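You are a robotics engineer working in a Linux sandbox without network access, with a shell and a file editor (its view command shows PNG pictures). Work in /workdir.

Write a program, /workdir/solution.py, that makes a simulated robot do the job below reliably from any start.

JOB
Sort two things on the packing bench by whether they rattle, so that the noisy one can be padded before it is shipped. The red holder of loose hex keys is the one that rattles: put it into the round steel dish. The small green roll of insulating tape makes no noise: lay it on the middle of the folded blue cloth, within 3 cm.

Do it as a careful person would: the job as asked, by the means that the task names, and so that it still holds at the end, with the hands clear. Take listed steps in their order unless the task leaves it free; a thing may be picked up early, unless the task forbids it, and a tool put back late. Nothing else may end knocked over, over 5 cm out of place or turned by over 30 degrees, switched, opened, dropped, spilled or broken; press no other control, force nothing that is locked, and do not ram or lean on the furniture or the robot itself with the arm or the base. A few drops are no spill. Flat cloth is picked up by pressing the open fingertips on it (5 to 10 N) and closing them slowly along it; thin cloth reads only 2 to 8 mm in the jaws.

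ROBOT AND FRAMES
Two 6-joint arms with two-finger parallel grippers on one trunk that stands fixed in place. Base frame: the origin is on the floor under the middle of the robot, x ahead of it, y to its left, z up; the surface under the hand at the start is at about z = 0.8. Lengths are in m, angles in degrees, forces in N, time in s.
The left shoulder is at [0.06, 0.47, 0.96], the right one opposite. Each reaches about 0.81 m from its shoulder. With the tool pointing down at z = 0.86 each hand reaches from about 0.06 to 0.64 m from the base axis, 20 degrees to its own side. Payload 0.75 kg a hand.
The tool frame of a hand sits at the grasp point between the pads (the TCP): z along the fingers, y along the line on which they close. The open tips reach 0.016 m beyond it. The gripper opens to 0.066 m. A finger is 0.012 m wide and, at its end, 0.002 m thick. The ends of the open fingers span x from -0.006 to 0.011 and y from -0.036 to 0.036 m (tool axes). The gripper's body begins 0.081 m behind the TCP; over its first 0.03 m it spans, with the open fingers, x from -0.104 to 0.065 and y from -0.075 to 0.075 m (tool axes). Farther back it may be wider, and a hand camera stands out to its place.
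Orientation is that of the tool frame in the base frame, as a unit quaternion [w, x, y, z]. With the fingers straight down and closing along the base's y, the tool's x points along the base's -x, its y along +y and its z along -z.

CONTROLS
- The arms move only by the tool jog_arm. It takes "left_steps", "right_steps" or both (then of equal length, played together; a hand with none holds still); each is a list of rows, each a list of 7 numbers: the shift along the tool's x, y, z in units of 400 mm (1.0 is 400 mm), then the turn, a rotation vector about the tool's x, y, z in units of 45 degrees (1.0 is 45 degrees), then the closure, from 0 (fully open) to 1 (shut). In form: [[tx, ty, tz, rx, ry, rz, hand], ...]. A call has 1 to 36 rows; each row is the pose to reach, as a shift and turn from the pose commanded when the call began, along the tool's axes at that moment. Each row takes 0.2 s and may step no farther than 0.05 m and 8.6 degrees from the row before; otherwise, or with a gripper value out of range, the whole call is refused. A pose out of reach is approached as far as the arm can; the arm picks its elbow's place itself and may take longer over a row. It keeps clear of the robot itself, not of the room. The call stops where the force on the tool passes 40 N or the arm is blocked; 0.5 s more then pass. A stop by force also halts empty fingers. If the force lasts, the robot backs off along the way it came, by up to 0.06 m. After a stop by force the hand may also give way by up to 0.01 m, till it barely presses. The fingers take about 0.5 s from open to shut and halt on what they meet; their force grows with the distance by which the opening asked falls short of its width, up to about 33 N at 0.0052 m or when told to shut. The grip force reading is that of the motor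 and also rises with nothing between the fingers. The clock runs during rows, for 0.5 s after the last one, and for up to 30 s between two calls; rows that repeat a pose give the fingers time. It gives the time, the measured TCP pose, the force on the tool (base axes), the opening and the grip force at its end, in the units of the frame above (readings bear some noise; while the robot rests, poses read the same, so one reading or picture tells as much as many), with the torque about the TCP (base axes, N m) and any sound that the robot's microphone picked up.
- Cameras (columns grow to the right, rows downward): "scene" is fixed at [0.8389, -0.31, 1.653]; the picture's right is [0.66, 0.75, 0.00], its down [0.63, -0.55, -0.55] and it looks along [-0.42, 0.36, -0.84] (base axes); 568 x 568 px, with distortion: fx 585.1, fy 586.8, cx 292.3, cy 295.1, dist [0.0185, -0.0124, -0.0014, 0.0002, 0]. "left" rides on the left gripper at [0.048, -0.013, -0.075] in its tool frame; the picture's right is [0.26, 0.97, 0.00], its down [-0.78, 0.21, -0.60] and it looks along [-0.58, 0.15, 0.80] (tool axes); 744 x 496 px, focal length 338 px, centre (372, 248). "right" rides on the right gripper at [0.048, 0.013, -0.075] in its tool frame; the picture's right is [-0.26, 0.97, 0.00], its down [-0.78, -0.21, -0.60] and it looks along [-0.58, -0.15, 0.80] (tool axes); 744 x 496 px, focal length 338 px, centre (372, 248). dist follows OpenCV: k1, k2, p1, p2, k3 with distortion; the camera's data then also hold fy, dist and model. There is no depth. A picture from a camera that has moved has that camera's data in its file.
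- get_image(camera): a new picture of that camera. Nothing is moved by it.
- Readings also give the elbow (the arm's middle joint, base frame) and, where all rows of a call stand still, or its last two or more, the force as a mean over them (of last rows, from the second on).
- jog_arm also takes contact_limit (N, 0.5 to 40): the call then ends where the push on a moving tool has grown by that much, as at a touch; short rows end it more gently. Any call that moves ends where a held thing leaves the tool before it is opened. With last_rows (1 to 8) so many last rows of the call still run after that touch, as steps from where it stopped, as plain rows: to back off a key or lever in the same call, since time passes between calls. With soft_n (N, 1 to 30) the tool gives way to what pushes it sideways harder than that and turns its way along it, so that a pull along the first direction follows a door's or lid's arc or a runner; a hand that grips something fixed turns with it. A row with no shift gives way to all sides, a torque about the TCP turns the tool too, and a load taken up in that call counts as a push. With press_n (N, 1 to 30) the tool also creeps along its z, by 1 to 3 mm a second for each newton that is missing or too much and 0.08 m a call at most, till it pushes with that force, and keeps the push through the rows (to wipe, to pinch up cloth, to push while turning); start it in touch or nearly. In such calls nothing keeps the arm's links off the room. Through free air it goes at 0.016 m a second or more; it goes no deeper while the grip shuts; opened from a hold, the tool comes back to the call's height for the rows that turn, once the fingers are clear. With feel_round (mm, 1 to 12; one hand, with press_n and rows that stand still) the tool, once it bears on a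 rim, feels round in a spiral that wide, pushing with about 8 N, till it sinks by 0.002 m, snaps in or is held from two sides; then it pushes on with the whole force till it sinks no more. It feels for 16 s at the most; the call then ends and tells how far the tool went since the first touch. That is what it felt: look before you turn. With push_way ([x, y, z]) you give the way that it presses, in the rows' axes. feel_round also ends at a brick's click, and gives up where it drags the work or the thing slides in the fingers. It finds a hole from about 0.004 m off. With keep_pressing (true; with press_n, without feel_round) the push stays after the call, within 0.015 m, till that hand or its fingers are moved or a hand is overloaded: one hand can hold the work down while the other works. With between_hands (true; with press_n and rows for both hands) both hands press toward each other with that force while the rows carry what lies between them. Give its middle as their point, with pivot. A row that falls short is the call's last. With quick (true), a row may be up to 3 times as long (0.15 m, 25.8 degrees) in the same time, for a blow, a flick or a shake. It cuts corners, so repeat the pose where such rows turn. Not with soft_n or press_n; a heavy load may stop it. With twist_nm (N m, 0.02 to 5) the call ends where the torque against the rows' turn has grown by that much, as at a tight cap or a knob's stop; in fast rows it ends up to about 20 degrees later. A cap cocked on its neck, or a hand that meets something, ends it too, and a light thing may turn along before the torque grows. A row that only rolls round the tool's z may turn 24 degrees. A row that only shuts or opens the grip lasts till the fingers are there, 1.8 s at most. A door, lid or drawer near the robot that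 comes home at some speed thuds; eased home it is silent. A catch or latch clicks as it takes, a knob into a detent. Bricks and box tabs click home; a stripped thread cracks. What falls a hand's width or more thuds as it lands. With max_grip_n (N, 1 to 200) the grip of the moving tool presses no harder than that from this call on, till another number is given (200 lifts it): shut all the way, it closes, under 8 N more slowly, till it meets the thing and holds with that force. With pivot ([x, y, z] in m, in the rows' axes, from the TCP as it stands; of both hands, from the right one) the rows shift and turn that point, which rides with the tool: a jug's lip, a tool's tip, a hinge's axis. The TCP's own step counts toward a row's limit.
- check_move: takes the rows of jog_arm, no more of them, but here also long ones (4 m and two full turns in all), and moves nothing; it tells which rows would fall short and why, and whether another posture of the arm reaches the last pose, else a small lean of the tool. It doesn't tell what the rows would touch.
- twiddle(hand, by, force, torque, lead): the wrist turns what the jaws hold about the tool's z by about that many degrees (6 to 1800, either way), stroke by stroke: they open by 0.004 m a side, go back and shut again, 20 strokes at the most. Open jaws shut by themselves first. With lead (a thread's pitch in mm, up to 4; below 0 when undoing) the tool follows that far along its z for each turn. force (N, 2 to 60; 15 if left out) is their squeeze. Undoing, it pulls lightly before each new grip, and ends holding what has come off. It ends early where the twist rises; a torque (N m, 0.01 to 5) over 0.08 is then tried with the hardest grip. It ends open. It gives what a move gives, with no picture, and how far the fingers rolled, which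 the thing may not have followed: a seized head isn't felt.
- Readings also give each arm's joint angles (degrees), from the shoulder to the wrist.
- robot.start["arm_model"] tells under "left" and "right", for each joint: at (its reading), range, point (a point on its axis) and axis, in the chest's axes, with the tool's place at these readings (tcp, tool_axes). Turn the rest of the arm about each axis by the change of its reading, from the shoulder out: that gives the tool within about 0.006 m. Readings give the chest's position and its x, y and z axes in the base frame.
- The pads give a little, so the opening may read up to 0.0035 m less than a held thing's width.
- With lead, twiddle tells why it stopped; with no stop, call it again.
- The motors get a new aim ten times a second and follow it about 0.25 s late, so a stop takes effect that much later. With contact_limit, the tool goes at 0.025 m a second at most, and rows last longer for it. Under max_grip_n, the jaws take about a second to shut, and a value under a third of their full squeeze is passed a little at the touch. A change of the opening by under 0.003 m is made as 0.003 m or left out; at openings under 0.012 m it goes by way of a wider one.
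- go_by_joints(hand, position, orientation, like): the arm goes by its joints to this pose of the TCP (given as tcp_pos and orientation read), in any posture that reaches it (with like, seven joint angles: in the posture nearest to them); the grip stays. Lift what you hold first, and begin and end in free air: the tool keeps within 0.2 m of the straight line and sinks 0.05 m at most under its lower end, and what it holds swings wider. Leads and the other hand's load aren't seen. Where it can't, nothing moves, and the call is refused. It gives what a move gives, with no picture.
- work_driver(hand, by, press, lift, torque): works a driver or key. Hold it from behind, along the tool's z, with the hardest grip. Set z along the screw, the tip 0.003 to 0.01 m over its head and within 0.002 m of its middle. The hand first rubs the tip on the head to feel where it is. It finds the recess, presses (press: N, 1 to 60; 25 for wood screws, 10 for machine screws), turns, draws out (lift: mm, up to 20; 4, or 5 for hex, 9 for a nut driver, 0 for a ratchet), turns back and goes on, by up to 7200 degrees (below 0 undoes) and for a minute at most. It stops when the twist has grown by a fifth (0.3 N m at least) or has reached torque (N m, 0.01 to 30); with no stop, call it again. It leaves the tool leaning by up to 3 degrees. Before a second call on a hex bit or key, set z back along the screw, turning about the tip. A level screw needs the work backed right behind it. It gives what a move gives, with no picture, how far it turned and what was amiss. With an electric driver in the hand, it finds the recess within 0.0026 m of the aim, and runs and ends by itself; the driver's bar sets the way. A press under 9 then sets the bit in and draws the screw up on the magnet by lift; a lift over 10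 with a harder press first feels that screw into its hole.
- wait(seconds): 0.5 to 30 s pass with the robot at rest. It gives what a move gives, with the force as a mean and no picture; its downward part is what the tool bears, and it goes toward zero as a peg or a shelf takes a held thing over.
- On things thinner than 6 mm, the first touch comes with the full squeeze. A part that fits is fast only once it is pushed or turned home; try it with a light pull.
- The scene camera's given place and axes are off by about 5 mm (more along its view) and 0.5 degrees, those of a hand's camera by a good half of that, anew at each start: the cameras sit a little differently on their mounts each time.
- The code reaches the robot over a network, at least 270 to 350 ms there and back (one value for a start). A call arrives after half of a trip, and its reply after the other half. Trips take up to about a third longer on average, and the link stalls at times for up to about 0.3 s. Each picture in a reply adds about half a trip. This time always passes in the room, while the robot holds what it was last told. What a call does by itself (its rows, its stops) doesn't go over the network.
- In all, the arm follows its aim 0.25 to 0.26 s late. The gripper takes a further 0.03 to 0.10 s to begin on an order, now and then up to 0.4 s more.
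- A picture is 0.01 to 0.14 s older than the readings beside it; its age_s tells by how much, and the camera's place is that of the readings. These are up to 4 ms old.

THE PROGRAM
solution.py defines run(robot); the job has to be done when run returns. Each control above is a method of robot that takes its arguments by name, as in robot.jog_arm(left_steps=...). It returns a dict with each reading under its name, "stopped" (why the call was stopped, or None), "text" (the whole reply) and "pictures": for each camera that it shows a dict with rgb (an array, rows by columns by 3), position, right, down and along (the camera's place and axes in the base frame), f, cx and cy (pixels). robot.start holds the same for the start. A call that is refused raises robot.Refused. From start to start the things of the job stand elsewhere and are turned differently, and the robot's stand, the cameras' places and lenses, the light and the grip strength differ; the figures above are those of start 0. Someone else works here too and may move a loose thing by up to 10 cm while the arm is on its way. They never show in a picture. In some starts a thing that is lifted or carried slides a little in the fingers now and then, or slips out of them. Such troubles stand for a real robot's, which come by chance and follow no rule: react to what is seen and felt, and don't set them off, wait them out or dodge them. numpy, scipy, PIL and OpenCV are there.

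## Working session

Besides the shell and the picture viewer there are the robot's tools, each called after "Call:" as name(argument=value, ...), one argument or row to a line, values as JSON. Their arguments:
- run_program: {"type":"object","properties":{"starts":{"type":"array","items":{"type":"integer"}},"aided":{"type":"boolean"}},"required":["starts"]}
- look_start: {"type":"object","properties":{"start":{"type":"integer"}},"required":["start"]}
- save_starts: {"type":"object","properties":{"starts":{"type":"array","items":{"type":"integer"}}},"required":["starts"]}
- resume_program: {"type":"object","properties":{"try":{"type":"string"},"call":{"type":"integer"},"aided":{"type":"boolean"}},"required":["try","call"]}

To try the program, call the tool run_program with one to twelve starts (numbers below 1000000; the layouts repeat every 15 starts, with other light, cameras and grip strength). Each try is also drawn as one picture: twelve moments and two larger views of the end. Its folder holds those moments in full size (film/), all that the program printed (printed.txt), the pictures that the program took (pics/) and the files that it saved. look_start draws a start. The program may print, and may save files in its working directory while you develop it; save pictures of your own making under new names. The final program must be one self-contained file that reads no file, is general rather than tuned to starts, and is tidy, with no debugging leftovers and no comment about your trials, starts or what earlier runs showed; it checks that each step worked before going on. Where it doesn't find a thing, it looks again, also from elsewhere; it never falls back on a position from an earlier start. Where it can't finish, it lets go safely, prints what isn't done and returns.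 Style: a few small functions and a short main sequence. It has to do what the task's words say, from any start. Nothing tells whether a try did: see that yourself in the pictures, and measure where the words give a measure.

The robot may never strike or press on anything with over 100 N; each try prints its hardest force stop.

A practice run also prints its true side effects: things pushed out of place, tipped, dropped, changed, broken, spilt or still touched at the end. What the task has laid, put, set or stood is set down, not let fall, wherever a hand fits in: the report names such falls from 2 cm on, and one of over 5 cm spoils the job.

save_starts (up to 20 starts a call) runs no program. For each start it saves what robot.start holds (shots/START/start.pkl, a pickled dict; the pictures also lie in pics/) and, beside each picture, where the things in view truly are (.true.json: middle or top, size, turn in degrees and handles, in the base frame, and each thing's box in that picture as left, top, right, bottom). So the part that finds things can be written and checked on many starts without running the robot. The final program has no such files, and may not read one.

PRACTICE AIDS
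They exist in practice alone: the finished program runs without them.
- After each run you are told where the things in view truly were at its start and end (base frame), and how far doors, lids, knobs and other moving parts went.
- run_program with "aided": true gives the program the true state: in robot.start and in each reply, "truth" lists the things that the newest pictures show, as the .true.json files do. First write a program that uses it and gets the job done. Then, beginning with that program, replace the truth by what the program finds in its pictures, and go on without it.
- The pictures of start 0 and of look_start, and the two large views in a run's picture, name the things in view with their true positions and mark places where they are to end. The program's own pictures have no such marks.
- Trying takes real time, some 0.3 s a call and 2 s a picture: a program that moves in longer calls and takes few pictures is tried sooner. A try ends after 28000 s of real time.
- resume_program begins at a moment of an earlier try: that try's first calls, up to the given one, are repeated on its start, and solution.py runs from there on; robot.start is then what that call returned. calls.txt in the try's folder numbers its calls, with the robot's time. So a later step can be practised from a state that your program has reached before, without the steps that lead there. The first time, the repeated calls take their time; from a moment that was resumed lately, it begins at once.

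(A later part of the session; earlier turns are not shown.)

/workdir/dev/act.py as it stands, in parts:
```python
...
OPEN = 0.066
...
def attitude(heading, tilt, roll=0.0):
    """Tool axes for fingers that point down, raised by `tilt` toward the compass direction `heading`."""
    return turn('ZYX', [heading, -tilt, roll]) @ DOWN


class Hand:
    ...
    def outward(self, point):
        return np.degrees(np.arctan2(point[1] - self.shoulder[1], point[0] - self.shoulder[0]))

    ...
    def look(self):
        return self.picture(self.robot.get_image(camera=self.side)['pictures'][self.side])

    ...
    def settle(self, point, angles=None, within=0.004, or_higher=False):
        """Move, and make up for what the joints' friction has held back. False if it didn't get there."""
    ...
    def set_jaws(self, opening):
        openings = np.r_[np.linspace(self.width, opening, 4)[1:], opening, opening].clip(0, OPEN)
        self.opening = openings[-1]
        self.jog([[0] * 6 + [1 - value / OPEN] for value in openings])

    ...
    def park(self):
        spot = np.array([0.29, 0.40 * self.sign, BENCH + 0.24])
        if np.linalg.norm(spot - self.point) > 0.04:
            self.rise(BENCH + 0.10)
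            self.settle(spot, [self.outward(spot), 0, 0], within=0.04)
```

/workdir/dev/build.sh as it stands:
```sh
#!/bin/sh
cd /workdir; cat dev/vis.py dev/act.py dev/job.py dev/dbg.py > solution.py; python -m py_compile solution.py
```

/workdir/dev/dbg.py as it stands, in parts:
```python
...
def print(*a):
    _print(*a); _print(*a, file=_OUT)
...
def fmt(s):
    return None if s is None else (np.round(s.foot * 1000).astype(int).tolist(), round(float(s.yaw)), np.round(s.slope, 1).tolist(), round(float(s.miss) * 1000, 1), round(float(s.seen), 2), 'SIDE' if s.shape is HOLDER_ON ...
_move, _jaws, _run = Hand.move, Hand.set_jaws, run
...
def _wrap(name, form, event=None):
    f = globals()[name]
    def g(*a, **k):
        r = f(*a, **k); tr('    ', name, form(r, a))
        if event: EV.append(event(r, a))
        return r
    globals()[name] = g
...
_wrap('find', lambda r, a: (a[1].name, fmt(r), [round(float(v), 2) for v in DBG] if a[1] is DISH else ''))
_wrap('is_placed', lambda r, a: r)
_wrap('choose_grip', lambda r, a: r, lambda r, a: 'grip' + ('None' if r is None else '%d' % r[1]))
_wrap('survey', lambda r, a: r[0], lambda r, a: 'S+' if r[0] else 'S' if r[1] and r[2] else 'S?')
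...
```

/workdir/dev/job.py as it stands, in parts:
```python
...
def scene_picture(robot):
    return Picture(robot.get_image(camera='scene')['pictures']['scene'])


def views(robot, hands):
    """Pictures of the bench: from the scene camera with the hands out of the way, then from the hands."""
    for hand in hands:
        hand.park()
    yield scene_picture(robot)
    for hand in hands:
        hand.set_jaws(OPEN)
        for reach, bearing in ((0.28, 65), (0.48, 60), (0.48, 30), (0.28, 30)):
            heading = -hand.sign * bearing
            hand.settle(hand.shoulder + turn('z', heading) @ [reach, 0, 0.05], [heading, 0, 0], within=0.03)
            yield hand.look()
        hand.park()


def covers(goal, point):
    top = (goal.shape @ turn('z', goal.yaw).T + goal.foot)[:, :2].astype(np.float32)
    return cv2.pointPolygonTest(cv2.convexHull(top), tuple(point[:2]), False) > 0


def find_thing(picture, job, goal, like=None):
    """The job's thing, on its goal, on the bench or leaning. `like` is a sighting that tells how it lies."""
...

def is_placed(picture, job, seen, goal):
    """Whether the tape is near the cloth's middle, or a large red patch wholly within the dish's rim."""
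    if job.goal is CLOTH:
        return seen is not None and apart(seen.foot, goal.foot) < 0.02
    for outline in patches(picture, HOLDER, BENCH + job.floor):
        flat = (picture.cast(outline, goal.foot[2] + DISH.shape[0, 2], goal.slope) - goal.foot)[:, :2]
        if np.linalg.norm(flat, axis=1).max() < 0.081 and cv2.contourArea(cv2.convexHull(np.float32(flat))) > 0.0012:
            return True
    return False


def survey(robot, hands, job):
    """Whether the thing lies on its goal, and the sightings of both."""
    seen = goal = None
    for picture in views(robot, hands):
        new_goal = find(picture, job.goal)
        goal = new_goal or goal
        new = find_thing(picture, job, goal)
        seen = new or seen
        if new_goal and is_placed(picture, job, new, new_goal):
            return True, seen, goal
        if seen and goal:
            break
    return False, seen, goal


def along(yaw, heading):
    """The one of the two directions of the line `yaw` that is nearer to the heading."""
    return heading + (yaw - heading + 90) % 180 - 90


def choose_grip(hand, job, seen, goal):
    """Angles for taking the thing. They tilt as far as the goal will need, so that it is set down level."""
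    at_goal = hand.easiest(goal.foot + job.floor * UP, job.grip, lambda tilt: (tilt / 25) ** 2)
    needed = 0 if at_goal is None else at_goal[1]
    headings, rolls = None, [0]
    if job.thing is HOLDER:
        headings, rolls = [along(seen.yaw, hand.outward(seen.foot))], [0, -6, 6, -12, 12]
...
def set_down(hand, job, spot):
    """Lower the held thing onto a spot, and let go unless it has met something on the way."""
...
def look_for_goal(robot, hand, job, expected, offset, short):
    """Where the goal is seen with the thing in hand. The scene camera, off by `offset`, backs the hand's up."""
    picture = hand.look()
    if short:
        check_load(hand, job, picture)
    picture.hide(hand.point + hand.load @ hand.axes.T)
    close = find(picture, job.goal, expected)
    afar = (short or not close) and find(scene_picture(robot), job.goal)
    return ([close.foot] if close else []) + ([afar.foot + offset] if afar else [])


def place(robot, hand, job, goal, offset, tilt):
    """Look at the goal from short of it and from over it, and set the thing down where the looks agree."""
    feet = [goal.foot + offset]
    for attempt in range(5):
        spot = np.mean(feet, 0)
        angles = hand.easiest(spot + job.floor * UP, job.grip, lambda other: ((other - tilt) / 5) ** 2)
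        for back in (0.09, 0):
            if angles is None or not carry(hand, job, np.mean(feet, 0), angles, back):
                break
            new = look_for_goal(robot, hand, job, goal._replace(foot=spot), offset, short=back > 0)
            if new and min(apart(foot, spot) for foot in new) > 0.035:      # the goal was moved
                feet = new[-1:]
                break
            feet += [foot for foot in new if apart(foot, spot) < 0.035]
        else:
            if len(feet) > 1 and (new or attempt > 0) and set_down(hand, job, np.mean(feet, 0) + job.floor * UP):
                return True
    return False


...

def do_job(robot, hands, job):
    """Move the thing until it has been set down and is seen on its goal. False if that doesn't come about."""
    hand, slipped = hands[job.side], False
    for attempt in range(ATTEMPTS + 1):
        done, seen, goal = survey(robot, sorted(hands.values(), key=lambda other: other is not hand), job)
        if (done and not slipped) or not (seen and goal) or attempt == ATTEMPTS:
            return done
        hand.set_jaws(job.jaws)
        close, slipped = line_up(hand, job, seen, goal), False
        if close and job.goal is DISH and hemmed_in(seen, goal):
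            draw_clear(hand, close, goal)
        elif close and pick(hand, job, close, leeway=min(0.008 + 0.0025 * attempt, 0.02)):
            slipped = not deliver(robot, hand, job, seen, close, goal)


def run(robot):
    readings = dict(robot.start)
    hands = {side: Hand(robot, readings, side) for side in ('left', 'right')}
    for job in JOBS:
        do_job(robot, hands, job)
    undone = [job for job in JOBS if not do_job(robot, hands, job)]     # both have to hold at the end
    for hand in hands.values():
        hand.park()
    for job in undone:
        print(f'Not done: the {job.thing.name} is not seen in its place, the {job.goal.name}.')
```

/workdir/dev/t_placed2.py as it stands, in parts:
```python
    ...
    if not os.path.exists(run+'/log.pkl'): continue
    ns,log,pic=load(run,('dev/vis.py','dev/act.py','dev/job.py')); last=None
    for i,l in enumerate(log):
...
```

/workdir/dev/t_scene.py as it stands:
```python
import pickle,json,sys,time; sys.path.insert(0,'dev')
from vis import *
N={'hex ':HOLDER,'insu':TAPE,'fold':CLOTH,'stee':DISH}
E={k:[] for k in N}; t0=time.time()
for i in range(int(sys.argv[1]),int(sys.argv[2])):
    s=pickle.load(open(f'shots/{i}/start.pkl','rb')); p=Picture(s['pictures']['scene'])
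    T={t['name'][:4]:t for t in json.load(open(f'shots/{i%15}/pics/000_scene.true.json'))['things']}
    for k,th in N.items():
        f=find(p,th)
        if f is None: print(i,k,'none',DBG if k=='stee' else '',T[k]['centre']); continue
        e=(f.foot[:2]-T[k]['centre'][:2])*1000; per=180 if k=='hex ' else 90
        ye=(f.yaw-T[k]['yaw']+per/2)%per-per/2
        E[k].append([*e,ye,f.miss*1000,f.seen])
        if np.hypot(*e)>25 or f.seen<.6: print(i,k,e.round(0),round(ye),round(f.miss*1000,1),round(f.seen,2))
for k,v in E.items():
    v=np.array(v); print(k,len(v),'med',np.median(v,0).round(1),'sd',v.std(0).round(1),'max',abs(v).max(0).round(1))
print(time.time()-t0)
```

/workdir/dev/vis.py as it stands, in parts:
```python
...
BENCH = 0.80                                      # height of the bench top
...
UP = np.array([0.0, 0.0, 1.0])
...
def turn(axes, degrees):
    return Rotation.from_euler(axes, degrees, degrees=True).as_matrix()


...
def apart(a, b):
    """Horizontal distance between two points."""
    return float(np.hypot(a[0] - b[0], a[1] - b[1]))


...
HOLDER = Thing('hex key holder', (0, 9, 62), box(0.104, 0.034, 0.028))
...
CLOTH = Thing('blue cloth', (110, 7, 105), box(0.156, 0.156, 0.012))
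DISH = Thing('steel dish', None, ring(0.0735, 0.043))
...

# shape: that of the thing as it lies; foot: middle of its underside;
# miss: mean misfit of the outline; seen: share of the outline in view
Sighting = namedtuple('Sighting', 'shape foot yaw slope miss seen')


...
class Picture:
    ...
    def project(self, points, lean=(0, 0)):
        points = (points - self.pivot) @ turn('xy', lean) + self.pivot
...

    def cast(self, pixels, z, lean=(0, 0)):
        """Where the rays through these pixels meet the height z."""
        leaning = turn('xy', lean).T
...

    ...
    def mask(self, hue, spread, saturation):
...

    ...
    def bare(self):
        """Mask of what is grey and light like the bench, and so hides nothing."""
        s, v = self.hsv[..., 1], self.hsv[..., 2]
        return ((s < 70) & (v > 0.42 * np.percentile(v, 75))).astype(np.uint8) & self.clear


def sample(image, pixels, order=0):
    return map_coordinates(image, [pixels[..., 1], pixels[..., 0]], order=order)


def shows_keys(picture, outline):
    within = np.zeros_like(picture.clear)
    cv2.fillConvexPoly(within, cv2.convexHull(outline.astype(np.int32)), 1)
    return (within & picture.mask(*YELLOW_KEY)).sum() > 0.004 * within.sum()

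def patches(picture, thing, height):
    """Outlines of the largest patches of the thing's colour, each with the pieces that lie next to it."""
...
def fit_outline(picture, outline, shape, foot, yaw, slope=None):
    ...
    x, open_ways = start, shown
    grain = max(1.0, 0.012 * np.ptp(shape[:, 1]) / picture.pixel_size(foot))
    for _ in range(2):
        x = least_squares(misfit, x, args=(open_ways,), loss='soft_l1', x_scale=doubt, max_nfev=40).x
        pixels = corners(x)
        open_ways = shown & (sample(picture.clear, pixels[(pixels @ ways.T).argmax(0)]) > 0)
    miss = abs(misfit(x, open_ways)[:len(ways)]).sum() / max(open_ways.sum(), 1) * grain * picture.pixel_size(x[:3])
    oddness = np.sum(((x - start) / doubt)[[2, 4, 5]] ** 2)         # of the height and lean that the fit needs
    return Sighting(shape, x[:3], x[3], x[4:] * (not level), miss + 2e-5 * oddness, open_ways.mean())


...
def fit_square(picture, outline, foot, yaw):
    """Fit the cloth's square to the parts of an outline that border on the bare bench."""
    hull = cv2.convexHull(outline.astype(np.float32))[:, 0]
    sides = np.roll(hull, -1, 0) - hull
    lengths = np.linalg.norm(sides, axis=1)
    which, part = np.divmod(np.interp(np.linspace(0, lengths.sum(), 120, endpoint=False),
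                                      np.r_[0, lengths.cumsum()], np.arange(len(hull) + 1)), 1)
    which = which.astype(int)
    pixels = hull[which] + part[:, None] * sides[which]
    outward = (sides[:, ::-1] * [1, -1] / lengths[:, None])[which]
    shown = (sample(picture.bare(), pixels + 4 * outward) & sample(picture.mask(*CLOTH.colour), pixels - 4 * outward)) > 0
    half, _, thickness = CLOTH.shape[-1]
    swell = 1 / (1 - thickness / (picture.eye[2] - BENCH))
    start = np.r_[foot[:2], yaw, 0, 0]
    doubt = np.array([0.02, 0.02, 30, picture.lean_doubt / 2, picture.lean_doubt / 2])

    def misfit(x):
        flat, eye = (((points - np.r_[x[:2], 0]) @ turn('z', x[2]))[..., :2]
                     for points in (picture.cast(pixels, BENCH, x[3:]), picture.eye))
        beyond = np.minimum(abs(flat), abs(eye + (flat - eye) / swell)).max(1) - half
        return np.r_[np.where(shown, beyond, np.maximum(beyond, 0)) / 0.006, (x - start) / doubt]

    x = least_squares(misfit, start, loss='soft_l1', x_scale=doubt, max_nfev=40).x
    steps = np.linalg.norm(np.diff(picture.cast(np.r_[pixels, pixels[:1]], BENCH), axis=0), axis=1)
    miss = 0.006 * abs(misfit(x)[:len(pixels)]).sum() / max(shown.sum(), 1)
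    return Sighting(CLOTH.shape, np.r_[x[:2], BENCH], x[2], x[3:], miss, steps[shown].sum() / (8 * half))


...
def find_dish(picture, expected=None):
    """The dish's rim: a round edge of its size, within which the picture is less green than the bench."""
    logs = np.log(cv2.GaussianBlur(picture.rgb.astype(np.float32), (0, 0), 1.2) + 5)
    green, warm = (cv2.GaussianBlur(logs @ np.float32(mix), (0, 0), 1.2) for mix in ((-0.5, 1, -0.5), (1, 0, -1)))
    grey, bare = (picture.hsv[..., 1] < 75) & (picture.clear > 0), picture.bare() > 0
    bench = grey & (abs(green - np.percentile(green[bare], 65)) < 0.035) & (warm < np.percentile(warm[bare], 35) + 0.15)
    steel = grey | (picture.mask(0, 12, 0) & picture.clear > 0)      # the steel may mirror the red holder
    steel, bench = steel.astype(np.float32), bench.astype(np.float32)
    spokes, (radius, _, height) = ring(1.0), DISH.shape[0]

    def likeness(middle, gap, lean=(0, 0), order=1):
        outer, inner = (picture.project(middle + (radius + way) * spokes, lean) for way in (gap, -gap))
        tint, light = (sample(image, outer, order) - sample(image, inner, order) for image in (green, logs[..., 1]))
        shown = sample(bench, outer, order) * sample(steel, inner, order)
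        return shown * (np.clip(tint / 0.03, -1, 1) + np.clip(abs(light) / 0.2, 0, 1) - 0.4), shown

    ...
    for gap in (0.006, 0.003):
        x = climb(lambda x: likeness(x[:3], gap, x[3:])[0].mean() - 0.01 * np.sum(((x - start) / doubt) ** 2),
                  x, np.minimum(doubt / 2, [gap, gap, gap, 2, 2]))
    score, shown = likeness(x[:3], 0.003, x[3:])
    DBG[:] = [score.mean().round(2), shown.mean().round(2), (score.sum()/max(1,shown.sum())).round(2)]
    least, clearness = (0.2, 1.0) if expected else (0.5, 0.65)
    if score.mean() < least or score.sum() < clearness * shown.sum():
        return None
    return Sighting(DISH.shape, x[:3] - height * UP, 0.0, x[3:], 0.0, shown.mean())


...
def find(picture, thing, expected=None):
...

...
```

View /tmp/m.png

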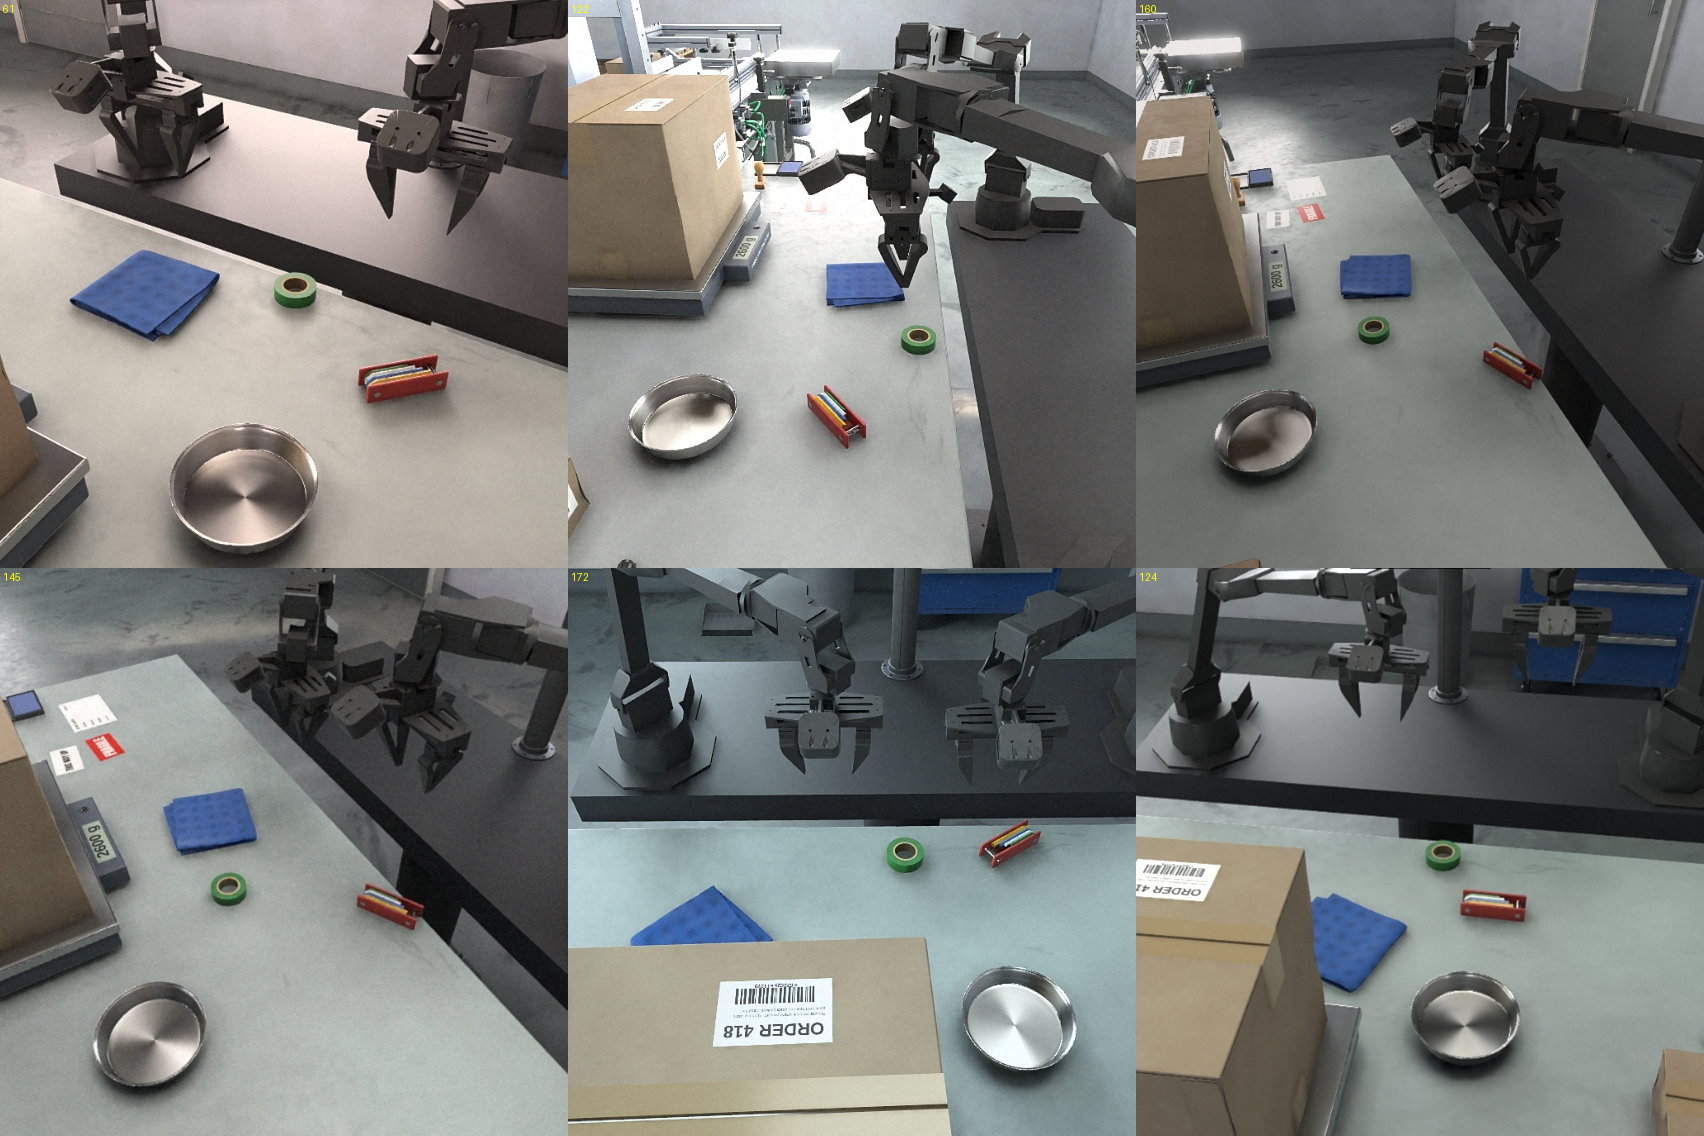

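```bash
cd /workdir && mkdir -p dev/bak17 && cp dev/vis.py dev/act.py dev/job.py dev/dbg.py dev/bak17/ && python - <<'EOF'
s=open('dev/vis.py').read()
def rep(old,new,n=1):
    global s
    assert s.count(old)==n,(old,s.count(old))
    s=s.replace(old,new)
rep("""# shape: that of the thing as it lies; foot: middle of its underside;
# miss: mean misfit of the outline; seen: share of the outline in view
Sighting = namedtuple('Sighting', 'shape foot yaw slope miss seen')
""","""# shape: that of the thing as it lies; foot: middle of its underside; slope: its roll and pitch;
# lean: that of the camera, as fitted; miss: mean misfit of the outline; seen: share of the outline in view
Sighting = namedtuple('Sighting', 'shape foot yaw slope lean miss seen')
LEVEL = np.zeros(2)
""")
rep("""        return ((s < 70) & (v > 0.42 * np.percentile(v, 75))).astype(np.uint8) & self.clear
""","""        return ((s < 70) & (v > 0.42 * np.percentile(v, 75))).astype(np.uint8) & self.clear

    def tone(self, mix):
        \"\"\"A mix of the logarithms of red, green and blue.\"\"\"
        return np.log(cv2.GaussianBlur(self.rgb.astype(np.float32), (0, 0), 1.2) + 5) @ np.float32(mix)

    def cardboard(self):
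        \"\"\"Mask of what is warmer in tone than the bench.\"\"\"
        warm = cv2.GaussianBlur(self.tone((1, 0, -1)), (0, 0), 1.2)
        return warm > np.percentile(warm[self.bare() > 0], 35) + 0.15
""")
rep("""    return Sighting(shape, x[:3], x[3], x[4:] * (not level), miss + 2e-5 * oddness, open_ways.mean())
""","""    slope, lean = (LEVEL, x[4:]) if level else (x[4:], LEVEL)
    return Sighting(shape, x[:3], x[3], slope, lean, miss + 2e-5 * oddness, open_ways.mean())
""")
rep("""    shown = (sample(picture.bare(), pixels + 4 * outward) & sample(picture.mask(*CLOTH.colour), pixels - 4 * outward)) > 0
""","""    bench, cloth = picture.bare() & ~picture.cardboard(), picture.mask(*CLOTH.colour)
    shown = (sample(bench, pixels + 4 * outward) & sample(cloth, pixels - 4 * outward)) > 0
""")
rep("x[2], x[3:], miss, steps","x[2], LEVEL, x[3:], miss, steps")
rep("""    logs = np.log(cv2.GaussianBlur(picture.rgb.astype(np.float32), (0, 0), 1.2) + 5)
    green, warm = (cv2.GaussianBlur(logs @ np.float32(mix), (0, 0), 1.2) for mix in ((-0.5, 1, -0.5), (1, 0, -1)))
    grey, bare = (picture.hsv[..., 1] < 75) & (picture.clear > 0), picture.bare() > 0
    bench = grey & (abs(green - np.percentile(green[bare], 65)) < 0.035) & (warm < np.percentile(warm[bare], 35) + 0.15)
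""","""    green, bright = cv2.GaussianBlur(picture.tone((-0.5, 1, -0.5)), (0, 0), 1.2), picture.tone((0, 1, 0))
    grey = (picture.hsv[..., 1] < 75) & (picture.clear > 0)
    bench = grey & (abs(green - np.percentile(green[picture.bare() > 0], 65)) < 0.035) & ~picture.cardboard()
""")
rep("for image in (green, logs[..., 1]))","for image in (green, bright))")
rep("x[:3] - height * UP, 0.0, x[3:], 0.0,","x[:3] - height * UP, 0.0, LEVEL, x[3:], 0.0,")
open('dev/vis.py','w').write(s)

s=open('dev/job.py').read()
a=s.index("def views("); b=s.index("def covers(")
s=s[:a]+'''def look_at(hand, spot):
    """The hand's picture of a spot on the bench, from where the open fingers don't hide it."""
    angles = [hand.outward(spot), 20, 0]
    if hand.opening < OPEN:
        hand.set_jaws(OPEN)
    hand.settle(np.r_[spot[:2], BENCH] - attitude(*angles) @ [-0.057, 0, 0.233], angles, within=0.03)
    return hand.look()


def views(robot, hand):
    """Pictures of the bench: from the scene camera, then from the hand all over its reach."""
    yield scene_picture(robot)
    for reach, bearing in ((0.42, 52), (0.62, 52), (0.62, 26), (0.42, 26)):
        yield look_at(hand, hand.shoulder + turn('z', -hand.sign * bearing) @ [reach, 0, 0])


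def is_plain(goal):
    """Whether enough of the goal is in view to rely on the sighting."""
    return bool(goal) and goal.seen > 0.7 and goal.miss < 0.005


'''+s[b:]
a=s.index("def is_placed("); b=s.index("def along(")
s=s[:a]+'''def is_placed(picture, job, seen, goal):
    """Whether the tape is near the cloth's middle, or a large red patch wholly within the dish's rim."""
    if job.goal is CLOTH:
        foot = seen and picture.cast(picture.project(seen.foot[None], seen.lean), BENCH + job.floor, goal.lean)
        return bool(seen) and apart(foot[0], goal.foot) < 0.02
    for outline in patches(picture, HOLDER, BENCH + job.floor):
        flat = (picture.cast(outline, goal.foot[2] + DISH.shape[0, 2], goal.lean) - goal.foot)[:, :2]
        if np.linalg.norm(flat, axis=1).max() < 0.081 and cv2.contourArea(cv2.convexHull(np.float32(flat))) > 0.0012:
            return True
    return False


def examine(picture, job):
    """Whether a picture shows the thing on its goal, and its sightings of both."""
    goal = find(picture, job.goal)
    seen = find_thing(picture, job, goal)
    return bool(goal) and is_placed(picture, job, seen, goal), seen, goal


def survey(robot, hand, job):
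    """Look until thing and goal are found. A goal that leaves doubt is looked at from close by."""
    done, seen, goal = False, None, None
    for picture in views(robot, hand):
        if goal:
            seen = find_thing(picture, job, goal)
        else:
            done, new, goal = examine(picture, job)
            seen = new or seen
            if goal and not (is_plain(goal) and (done or (seen and not covers(goal, seen.foot)))):
                done, new, closer = examine(look_at(hand, goal.foot), job)
                seen, goal = new or seen, closer or (goal if is_plain(goal) else None)
        if done or (seen and goal):
            break
    return done, seen, goal


'''+s[b:]
rep("""    return ([close.foot] if close else []) + ([afar.foot + offset] if afar else [])
""","""    return ([close.foot] if close else []) + ([afar.foot + offset] if is_plain(afar) else [])
""")
rep("""            if len(feet) > 1 and (new or attempt > 0) and set_down(hand, job, np.mean(feet, 0) + job.floor * UP):
""","""            sure = bool(new) + (len(feet) > 1) + attempt >= 2
            if sure and set_down(hand, job, np.mean(feet, 0) + job.floor * UP):
""")
rep("""        done, seen, goal = survey(robot, sorted(hands.values(), key=lambda other: other is not hand), job)
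""","""        park(hands)
        done, seen, goal = survey(robot, hand, job)
""")
rep("""def do_job(""","""def park(hands):
    for hand in hands.values():
        hand.park()


def do_job(""")
rep("""    for hand in hands.values():
        hand.park()
    for job in undone:""","""    park(hands)
    for job in undone:""")
open('dev/job.py','w').write(s)
s=open('dev/dbg.py').read()
rep("np.round(s.slope, 1).tolist(),","np.round(s.slope, 1).tolist(), np.round(s.lean, 1).tolist(),")
rep("_wrap('is_placed', lambda r, a: r)","_wrap('is_placed', lambda r, a: r)\n_wrap('look_at', lambda r, a: np.round(a[1] * 1000), lambda r, a: 'L')")
open('dev/dbg.py','w').write(s)
EOF
python - <<'EOF'
import re,glob,numpy as np
R={'steel dish':[], 'blue cloth':[]}; H={'steel dish':[], 'blue cloth':[]}
for f in glob.glob('/workdir/runs/01[0-7]*/trace.txt'):
    L=open(f).read().split('\n'); held=False; cam=None
    for l in L:
        if 'pick True' in l: held=True
        if 'put_back' in l: held=False
        m=re.match(r'  pic \d+ (\w+)',l)
        if m: cam=m[1]
        m=re.search(r"find \('(steel dish|blue cloth)', (None|.*\], ([\d.]+), ([\d.]+), '')",l)
        if m and held and '016_' not in f: (R if cam=='scene' else H)[m[1]].append((float(m[3]),float(m[4])) if m[3] else (0,0))
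for n,D in (('scene',R),('hand',H)):
  for k,v in D.items():
    v=np.array(v); print(n,k,len(v),'seen',np.sort(v[:,1])[:25],'miss',np.sort(v[:,0])[-8:])
EOF
OMP_NUM_THREADS=1 python dev/t_scene.py 0 180
```

```text
scene steel dish 81 seen [0.   0.   0.53 0.53 0.58 0.65 0.79 0.81 0.81 0.82 0.83 0.84 0.84 0.85
 0.85 0.85 0.85 0.85 0.86 0.86 0.86 0.88 0.89 0.89 0.89] miss [0. 0. 0. 0. 0. 0. 0. 0.]
scene blue cloth 82 seen [0.84 0.85 0.85 0.85 0.86 0.88 0.9  0.9  0.9  0.91 0.93 0.94 0.94 0.95
 0.95 0.95 0.96 0.96 0.98 0.98 0.98 0.98 0.98 0.98 0.98] miss [ 3.5  3.6  3.6  3.6  3.6  3.6 11.1 12.2]
hand steel dish 100 seen [0. 0. 0. 0. 0. 0. 0. 0. 0. 0. 0. 0. 0. 0. 0. 0. 0. 0. 0. 0. 0. 0. 0. 0.
 0.] miss [0. 0. 0. 0. 0. 0. 0. 0.]
hand blue cloth 80 seen [0.   0.   0.   0.   0.21 0.22 0.22 0.22 0.23 0.23 0.23 0.24 0.24 0.25
 0.25 0.25 0.25 0.26 0.26 0.26 0.26 0.27 0.27 0.27 0.27] miss [1.5 1.6 1.8 1.9 1.9 1.9 2.  2. ]
5 hex  [0. 4.] 1 0.6 0.52
20 hex  [ 2. 18.] 0 0.8 0.54
22 stee [-4. -4.] -33 0.0 0.56
29 stee [-9. -9.] 7 0.0 0.6
40 hex  [-15. -20.] 0 0.8 0.71
40 insu [-12. -23.] -39 0.3 1.0
40 fold [-15. -30.] 0 1.6 1.03
50 hex  [-3.  5.] 0 1.2 0.52
61 insu none  [0.257, -0.053, 0.809]
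63 hex  [ 5. -1.] 0 0.3 0.58
70 stee [1. 1.] -6 0.0 0.53
74 fold [-12. -10.] 1 1.1 0.59
76 insu [-1. -8.] 17 2.3 0.58
76 fold [ -3. -10.] 3 1.1 0.48
80 hex  [ 9. -5.] 1 1.4 0.5
80 stee [12. -4.] 26 0.0 0.58
81 fold [5. 7.] -1 3.4 0.55
95 hex  [3. 4.] 0 1.1 0.5
95 fold [10.  6.] -1 1.0 0.4
107 fold [11.  7.] 2 1.2 0.36
122 stee none [np.float32(0.65), np.float32(1.0), np.float32(0.65)] [0.613, 0.207, 0.821]
125 hex  [ 5. -5.] -1 1.4 0.52
140 hex  [-8. -1.] 0 1.7 0.5
145 hex  [-24.  -6.] 1 1.5 0.71
145 fold [-23. -13.] 0 2.0 1.0
172 fold [0. 6.] 3 1.2 0.49
hex  180 med [-1.6  0.3  0.5  1.   1. ] sd [6.5 7.3 1.  0.4 0.1] max [24.2 23.8  5.1  2.6  1. ]
insu 179 med [-0.6  0.2 -7.4  0.5  1. ] sd [ 6.7  7.2 27.   0.7  0.1] max [19.6 22.7 44.9  4.7  1. ]
fold 180 med [-0.4  0.2  0.3  1.9  1. ] sd [7.  7.9 0.9 0.7 0.1] max [23.4 29.9  4.3  7.2  1.1]
stee 179 med [ 0.8  0.9 -6.   0.   1. ] sd [ 5.7  6.4 27.7  0.   0.1] max [17.  18.2 43.   0.   1. ]
209.98308205604553
```

```bash
cd /workdir && python - <<'EOF'
s=open('dev/job.py').read()
def rep(old,new,n=1):
    global s
    assert s.count(old)==n,(old,s.count(old))
    s=s.replace(old,new)
rep('''def is_plain(goal):
    """Whether enough of the goal is in view to rely on the sighting."""
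    return bool(goal) and goal.seen > 0.7 and goal.miss < 0.005
''','''def is_plain(goal, share=0.7):
    """Whether the goal fits well, with this share of its outline in view."""
    return bool(goal) and goal.seen > share and goal.miss < 0.005
''')
rep("if is_plain(afar) else","if is_plain(afar, 0.35) else")
rep("""            sure = bool(new) + (len(feet) > 1) + attempt >= 2
            if sure and set_down(""","""            if (new or attempt > 0) and set_down(""")
open('dev/job.py','w').write(s)
EOF
sh dev/build.sh
```

```text
(no output)
```

Call:
run_program(
  starts=[74,76,95,107,172,81,80,70,61,122,89,110],
  aided=true,
)

```text
start 74: the program ran to its end; ended at 194 s after 92 calls; force stops 0; side effects: none; picture: runs/024_start74/film.png
truly, at the start (base frame, m): hex key set middle [0.328, 0.055, 0.814], turned 178.0 degrees; steel parts dish middle [0.563, 0.272, 0.821], turned 173.0 degrees; insulating tape middle [0.465, 0.075, 0.809], turned -35.0 degrees; folded cleaning cloth middle [0.458, -0.127, 0.81], turned -94.0 degrees; tare key middle [0.645, -0.275, 0.85], slid to -0.0 (shut 0.0, open 0.002)
truly, at the end (base frame, m): hex key set middle [0.565, 0.267, 0.828], turned 157.0 degrees; steel parts dish middle [0.563, 0.272, 0.821], turned 173.0 degrees; insulating tape middle [0.459, -0.127, 0.83], turned -48.0 degrees; folded cleaning cloth middle [0.458, -0.127, 0.81], turned -94.0 degrees; shipping label middle [0.54, -0.54, 0.801], turned -85.0 degrees; pen middle [0.53, 0.6, 0.805], turned -96.0 degrees; tare key middle [0.645, -0.275, 0.85], slid to -0.0 (shut 0.0, open 0.002); shipping label middle [0.63, -0.53, 0.801], turned -94.0 degrees; marker pen middle [0.6, 0.58, 0.809], turned -82.0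 degrees
truly, parts that move: tare key slides from 0 (shut) to 2 (open) mm: -0 at the start, -0 to -0 on the way, -0 at the end
S grip0 lined picked down . S+ L S grip33 lined picked down . L S+ S+ L S+ | pics 20 calls 92 t 193.5

start 76: the program ran to its end; ended at 188 s after 92 calls; force stops 0; side effects: none; picture: runs/024_start76/film.png
truly, at the start (base frame, m): hex key set middle [0.353, 0.154, 0.814], turned 135.0 degrees; steel parts dish middle [0.597, 0.078, 0.821], turned 138.0 degrees; insulating tape middle [0.257, -0.053, 0.809], turned 160.0 degrees; folded cleaning cloth middle [0.363, -0.236, 0.81], turned 180.0 degrees; tare key middle [0.645, -0.375, 0.85], slid to -0.0 (shut 0.0, open 0.002)
truly, at the end (base frame, m): hex key set middle [0.593, 0.082, 0.828], turned 146.0 degrees; steel parts dish middle [0.597, 0.078, 0.821], turned 138.0 degrees; insulating tape middle [0.375, -0.239, 0.83], turned 133.0 degrees; folded cleaning cloth middle [0.363, -0.236, 0.81], turned 180.0 degrees; tare key middle [0.645, -0.375, 0.85], slid to -0.0 (shut 0.0, open 0.002); shipping label middle [0.54, -0.64, 0.801], turned -85.0 degrees
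truly, parts that move: tare key slides from 0 (shut) to 2 (open) mm: -0 at the start, -0 to -0 on the way, -0 at the end
S grip24 lined picked down . S+ L S grip0 lined picked down . L S+ S+ L S+ | pics 20 calls 92 t 187.4

start 95: the program ran to its end; ended at 199 s after 97 calls; force stops 0; side effects: none; picture: runs/024_start95/film.png
truly, at the start (base frame, m): hex key set middle [0.261, 0.172, 0.814], turned -22.0 degrees; steel parts dish middle [0.617, 0.161, 0.821], turned 154.0 degrees; insulating tape middle [0.354, 0.063, 0.809], turned 160.0 degrees; folded cleaning cloth middle [0.361, -0.226, 0.81], turned 77.0 degrees; tare key middle [0.645, -0.275, 0.85], slid to -0.0 (shut 0.0, open 0.002); pen middle [0.53, 0.6, 0.805], turned -96.0 degrees; marker pen middle [0.6, 0.58, 0.809], turned -82.0 degrees
truly, at the end (base frame, m): hex key set middle [0.62, 0.162, 0.828], turned -31.0 degrees; steel parts dish middle [0.617, 0.161, 0.821], turned 154.0 degrees; insulating tape middle [0.356, -0.23, 0.83], turned 139.0 degrees; folded cleaning cloth middle [0.359, -0.228, 0.81], turned 77.0 degrees; shipping label middle [0.54, -0.54, 0.801], turned -85.0 degrees; tare key middle [0.645, -0.275, 0.85], slid to -0.0 (shut 0.0, open 0.002); shipping label middle [0.63, -0.53, 0.801], turned -94.0 degrees
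truly, parts that move: tare key slides from 0 (shut) to 2 (open) mm: -0 at the start, -0 to -0 on the way, -0 at the end
S grip21 lined picked down . S+ L S grip21 lined picked down . L S+ S+ L S+ | pics 20 calls 97 t 199.2

start 107: the program ran to its end; ended at 217 s after 104 calls; force stops 0; side effects: none; picture: runs/024_start107/film.png
truly, at the start (base frame, m): hex key set middle [0.399, 0.179, 0.814], turned 131.0 degrees; steel parts dish middle [0.613, 0.207, 0.821], turned -151.0 degrees; insulating tape middle [0.271, -0.017, 0.809], turned 113.0 degrees; folded cleaning cloth middle [0.382, -0.21, 0.81], turned -171.0 degrees; pen middle [0.53, 0.5, 0.805], turned -96.0 degrees; marker pen middle [0.6, 0.48, 0.809], turned -82.0 degrees
truly, at the end (base frame, m): hex key set middle [0.618, 0.212, 0.828], turned 157.0 degrees; steel parts dish middle [0.613, 0.207, 0.821], turned -151.0 degrees; insulating tape middle [0.386, -0.208, 0.83], turned 87.0 degrees; folded cleaning cloth middle [0.382, -0.21, 0.81], turned -171.0 degrees; pen middle [0.53, 0.5, 0.805], turned -96.0 degrees; tare key middle [0.645, -0.375, 0.85], slid to -0.0 (shut 0.0, open 0.002); marker pen middle [0.6, 0.48, 0.809], turned -82.0 degrees; shipping label middle [0.54, -0.64, 0.801], turned -85.0 degrees
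truly, parts that move: tare key slides from 0 (shut) to 2 (open) mm: -0 at the start, -0 to -0 on the way, -0 at the end
S grip18 grip18 lined picked down . S+ L S grip0 lined picked down . L S+ S+ L S+ | pics 21 calls 104 t 217.3

start 172: the program ran to its end; ended at 212 s after 106 calls; force stops 0; side effects: none; picture: runs/024_start172/film.png
truly, at the start (base frame, m): hex key set middle [0.278, 0.157, 0.814], turned -57.0 degrees; steel parts dish middle [0.607, 0.11, 0.821], turned 33.0 degrees; insulating tape middle [0.297, -0.021, 0.809], turned 90.0 degrees; folded cleaning cloth middle [0.467, -0.335, 0.81], turned -140.0 degrees; tare key middle [0.645, -0.325, 0.85], slid to -0.0 (shut 0.0, open 0.002)
truly, at the end (base frame, m): hex key set middle [0.614, 0.107, 0.828], turned -35.0 degrees; steel parts dish middle [0.609, 0.109, 0.821], turned 33.0 degrees; insulating tape middle [0.467, -0.331, 0.83], turned 44.0 degrees; folded cleaning cloth middle [0.467, -0.335, 0.81], turned -140.0 degrees; tare key middle [0.645, -0.325, 0.85], slid to -0.0 (shut 0.0, open 0.002)
truly, parts that move: tare key slides from 0 (shut) to 2 (open) mm: -0 at the start, -0 to -0 on the way, -0 at the end
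S grip21 lined picked down . S+ L S grip0 grip3 lined picked down . L S+ S+ L S+ | pics 22 calls 106 t 211.5

start 81: the program ran to its end; ended at 203 s after 100 calls; force stops 0; side effects: none; picture: runs/024_start81/film.png
truly, at the start (base frame, m): hex key set middle [0.399, 0.158, 0.814], turned -147.0 degrees; steel parts dish middle [0.572, 0.123, 0.821], turned 22.0 degrees; insulating tape middle [0.532, -0.061, 0.809], turned 0.0 degrees; folded cleaning cloth middle [0.481, -0.335, 0.81], turned 110.0 degrees
truly, at the end (base frame, m): hex key set middle [0.578, 0.132, 0.828], turned 149.0 degrees; steel parts dish middle [0.572, 0.123, 0.821], turned 22.0 degrees; insulating tape middle [0.476, -0.34, 0.83], turned -25.0 degrees; folded cleaning cloth middle [0.481, -0.335, 0.81], turned 110.0 degrees; shipping label middle [0.59, -0.59, 0.801], turned -85.0 degrees; tare key middle [0.695, -0.325, 0.85], slid to -0.0 (shut 0.0, open 0.002)
truly, parts that move: tare key slides from 0 (shut) to 2 (open) mm: -0 at the start, -0 to -0 on the way, -0 at the end
S grip18 grip18 lined picked down . S+ L S grip24 lined picked down . L S+ S+ L S+ | pics 21 calls 100 t 202.8

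start 80: the program ran to its end; ended at 225 s after 105 calls; force stops 0; side effects: none; picture: runs/024_start80/film.png
truly, at the start (base frame, m): hex key set middle [0.261, 0.172, 0.814], turned -22.0 degrees; steel parts dish middle [0.617, 0.161, 0.821], turned 154.0 degrees; insulating tape middle [0.354, 0.063, 0.809], turned 160.0 degrees; folded cleaning cloth middle [0.361, -0.226, 0.81], turned 77.0 degrees
truly, at the end (base frame, m): hex key set middle [0.618, 0.158, 0.828], turned -33.0 degrees; steel parts dish middle [0.617, 0.161, 0.821], turned 154.0 degrees; insulating tape middle [0.359, -0.232, 0.83], turned 136.0 degrees; folded cleaning cloth middle [0.359, -0.228, 0.81], turned 77.0 degrees; tare key middle [0.645, -0.275, 0.85], slid to -0.0 (shut 0.0, open 0.002); shipping label middle [0.63, -0.53, 0.801], turned -94.0 degrees
truly, parts that move: tare key slides from 0 (shut) to 2 (open) mm: -0 at the start, -0 to -0 on the way, -0 at the end
L S grip21 grip21 lined picked down . L S+ S grip18 lined picked down . S+ L S+ S+ | pics 21 calls 105 t 223.9

start 70: the program ran to its end; ended at 234 s after 105 calls; force stops 0; side effects: none; picture: runs/024_start70/film.png
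truly, at the start (base frame, m): hex key set middle [0.312, 0.187, 0.814], turned 120.0 degrees; steel parts dish middle [0.737, 0.216, 0.821], turned -174.0 degrees; insulating tape middle [0.529, 0.013, 0.809], turned -169.0 degrees; folded cleaning cloth middle [0.485, -0.174, 0.81], turned 76.0 degrees
truly, at the end (base frame, m): hex key set middle [0.741, 0.219, 0.828], turned 159.0 degrees; steel parts dish middle [0.737, 0.216, 0.821], turned -173.0 degrees; insulating tape middle [0.477, -0.168, 0.83], turned 174.0 degrees; folded cleaning cloth middle [0.485, -0.174, 0.81], turned 76.0 degrees; pen middle [0.58, 0.6, 0.805], turned -96.0 degrees
truly, parts that move: tare key slides from 0 (shut) to 2 (open) mm: -0 at the start, -0 to -0 on the way, -0 at the end
L S grip36 lined picked down . L S+ S grip36 grip36 lined picked down . S+ L S+ S+ | pics 21 calls 105 t 233.1

start 61: the program ran to its end; ended at 199 s after 100 calls; force stops 0; side effects: none; picture: runs/024_start61/film.png
truly, at the start (base frame, m): hex key set middle [0.353, 0.154, 0.814], turned 135.0 degrees; steel parts dish middle [0.597, 0.078, 0.821], turned 138.0 degrees; insulating tape middle [0.257, -0.053, 0.809], turned 160.0 degrees; folded cleaning cloth middle [0.363, -0.236, 0.81], turned 180.0 degrees; tare key middle [0.645, -0.375, 0.85], slid to -0.0 (shut 0.0, open 0.002)
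truly, at the end (base frame, m): hex key set middle [0.59, 0.068, 0.828], turned 147.0 degrees; steel parts dish middle [0.597, 0.078, 0.821], turned 138.0 degrees; insulating tape middle [0.375, -0.24, 0.83], turned 133.0 degrees; folded cleaning cloth middle [0.363, -0.236, 0.81], turned 179.0 degrees; tare key middle [0.645, -0.375, 0.85], slid to -0.0 (shut 0.0, open 0.002); shipping label middle [0.54, -0.64, 0.801], turned -85.0 degrees
truly, parts that move: tare key slides from 0 (shut) to 2 (open) mm: -0 at the start, -0 to -0 on the way, -0 at the end
S grip24 grip33 lined picked down . S+ L S grip0 lined picked down . S+ S+ S+ | pics 22 calls 100 t 195.1

start 122: the program ran to its end; ended at 244 s after 116 calls; force stops 0; side effects: none; picture: runs/024_start122/film.png
truly, at the start (base frame, m): hex key set middle [0.399, 0.179, 0.814], turned 131.0 degrees; steel parts dish middle [0.613, 0.207, 0.821], turned -151.0 degrees; insulating tape middle [0.271, -0.017, 0.809], turned 113.0 degrees; folded cleaning cloth middle [0.382, -0.21, 0.81], turned -171.0 degrees
truly, at the end (base frame, m): hex key set middle [0.61, 0.219, 0.828], turned 156.0 degrees; steel parts dish middle [0.61, 0.21, 0.821], turned -152.0 degrees; folded cleaning cloth middle [0.382, -0.21, 0.81], turned -171.0 degrees; tare key middle [0.645, -0.375, 0.85], slid to -0.0 (shut 0.0, open 0.002); marker pen middle [0.6, 0.48, 0.809], turned -82.0 degrees; shipping label middle [0.54, -0.64, 0.801], turned -85.0 degrees
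truly, parts that move: tare key slides from 0 (shut) to 2 (open) mm: -0 at the start, -0 to -0 on the way, -0 at the end
L L L S grip15 grip15 lined picked down . S+ L L S grip0 lined picked down . L S+ S+ L S+ | pics 27 calls 116 t 244.2

start 89: the program ran to its end; ended at 217 s after 97 calls; force stops 0; side effects: none; picture: runs/024_start89/film.png
truly, at the start (base frame, m): hex key set middle [0.328, 0.055, 0.814], turned 178.0 degrees; steel parts dish middle [0.563, 0.272, 0.821], turned 173.0 degrees; insulating tape middle [0.465, 0.075, 0.809], turned -35.0 degrees; folded cleaning cloth middle [0.458, -0.127, 0.81], turned -94.0 degrees
truly, at the end (base frame, m): hex key set middle [0.568, 0.273, 0.828], turned 159.0 degrees; steel parts dish middle [0.563, 0.272, 0.821], turned 173.0 degrees; insulating tape middle [0.457, -0.13, 0.83], turned -68.0 degrees; folded cleaning cloth middle [0.458, -0.127, 0.81], turned -94.0 degrees; shipping label middle [0.54, -0.54, 0.801], turned -85.0 degrees; pen middle [0.53, 0.6, 0.805], turned -96.0 degrees; marker pen middle [0.6, 0.58, 0.809], turned -82.0 degrees; tare key middle [0.645, -0.275, 0.85], slid to -0.0 (shut 0.0, open 0.002); shipping label middle [0.63, -0.53, 0.801], turned -94.0 degrees
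truly, parts that move: tare key slides from 0 (shut) to 2 (open) mm: -0 at the start, -0 to -0 on the way, -0 at the end
L L S grip0 lined picked down . L L S+ S grip39 lined picked down . S+ L L S+ S+ | pics 22 calls 97 t 216.5

start 110: the program ran to its end; ended at 196 s after 95 calls; force stops 0; side effects: none; picture: runs/024_start110/film.png
truly, at the start (base frame, m): hex key set middle [0.261, 0.172, 0.814], turned -22.0 degrees; steel parts dish middle [0.617, 0.161, 0.821], turned 154.0 degrees; insulating tape middle [0.354, 0.063, 0.809], turned 160.0 degrees; folded cleaning cloth middle [0.361, -0.226, 0.81], turned 77.0 degrees; tare key middle [0.645, -0.275, 0.85], slid to -0.0 (shut 0.0, open 0.002)
truly, at the end (base frame, m): hex key set middle [0.612, 0.162, 0.828], turned -32.0 degrees; steel parts dish middle [0.617, 0.161, 0.821], turned 154.0 degrees; insulating tape middle [0.358, -0.228, 0.83], turned 136.0 degrees; folded cleaning cloth middle [0.359, -0.229, 0.81], turned 77.0 degrees; shipping label middle [0.54, -0.54, 0.801], turned -85.0 degrees; pen middle [0.53, 0.6, 0.805], turned -96.0 degrees; tare key middle [0.645, -0.275, 0.85], slid to -0.0 (shut 0.0, open 0.002); marker pen middle [0.6, 0.58, 0.809], turned -82.0 degrees; shipping label middle [0.63, -0.53, 0.801], turned -94.0 degrees
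truly, parts that move: tare key slides from 0 (shut) to 2 (open) mm: -0 at the start, -0 to -0 on the way, -0 at the end
S grip21 grip21 grip21 lined picked down . S+ S grip18 lined picked down . S+ S+ S+ | pics 19 calls 95 t 192.9
```

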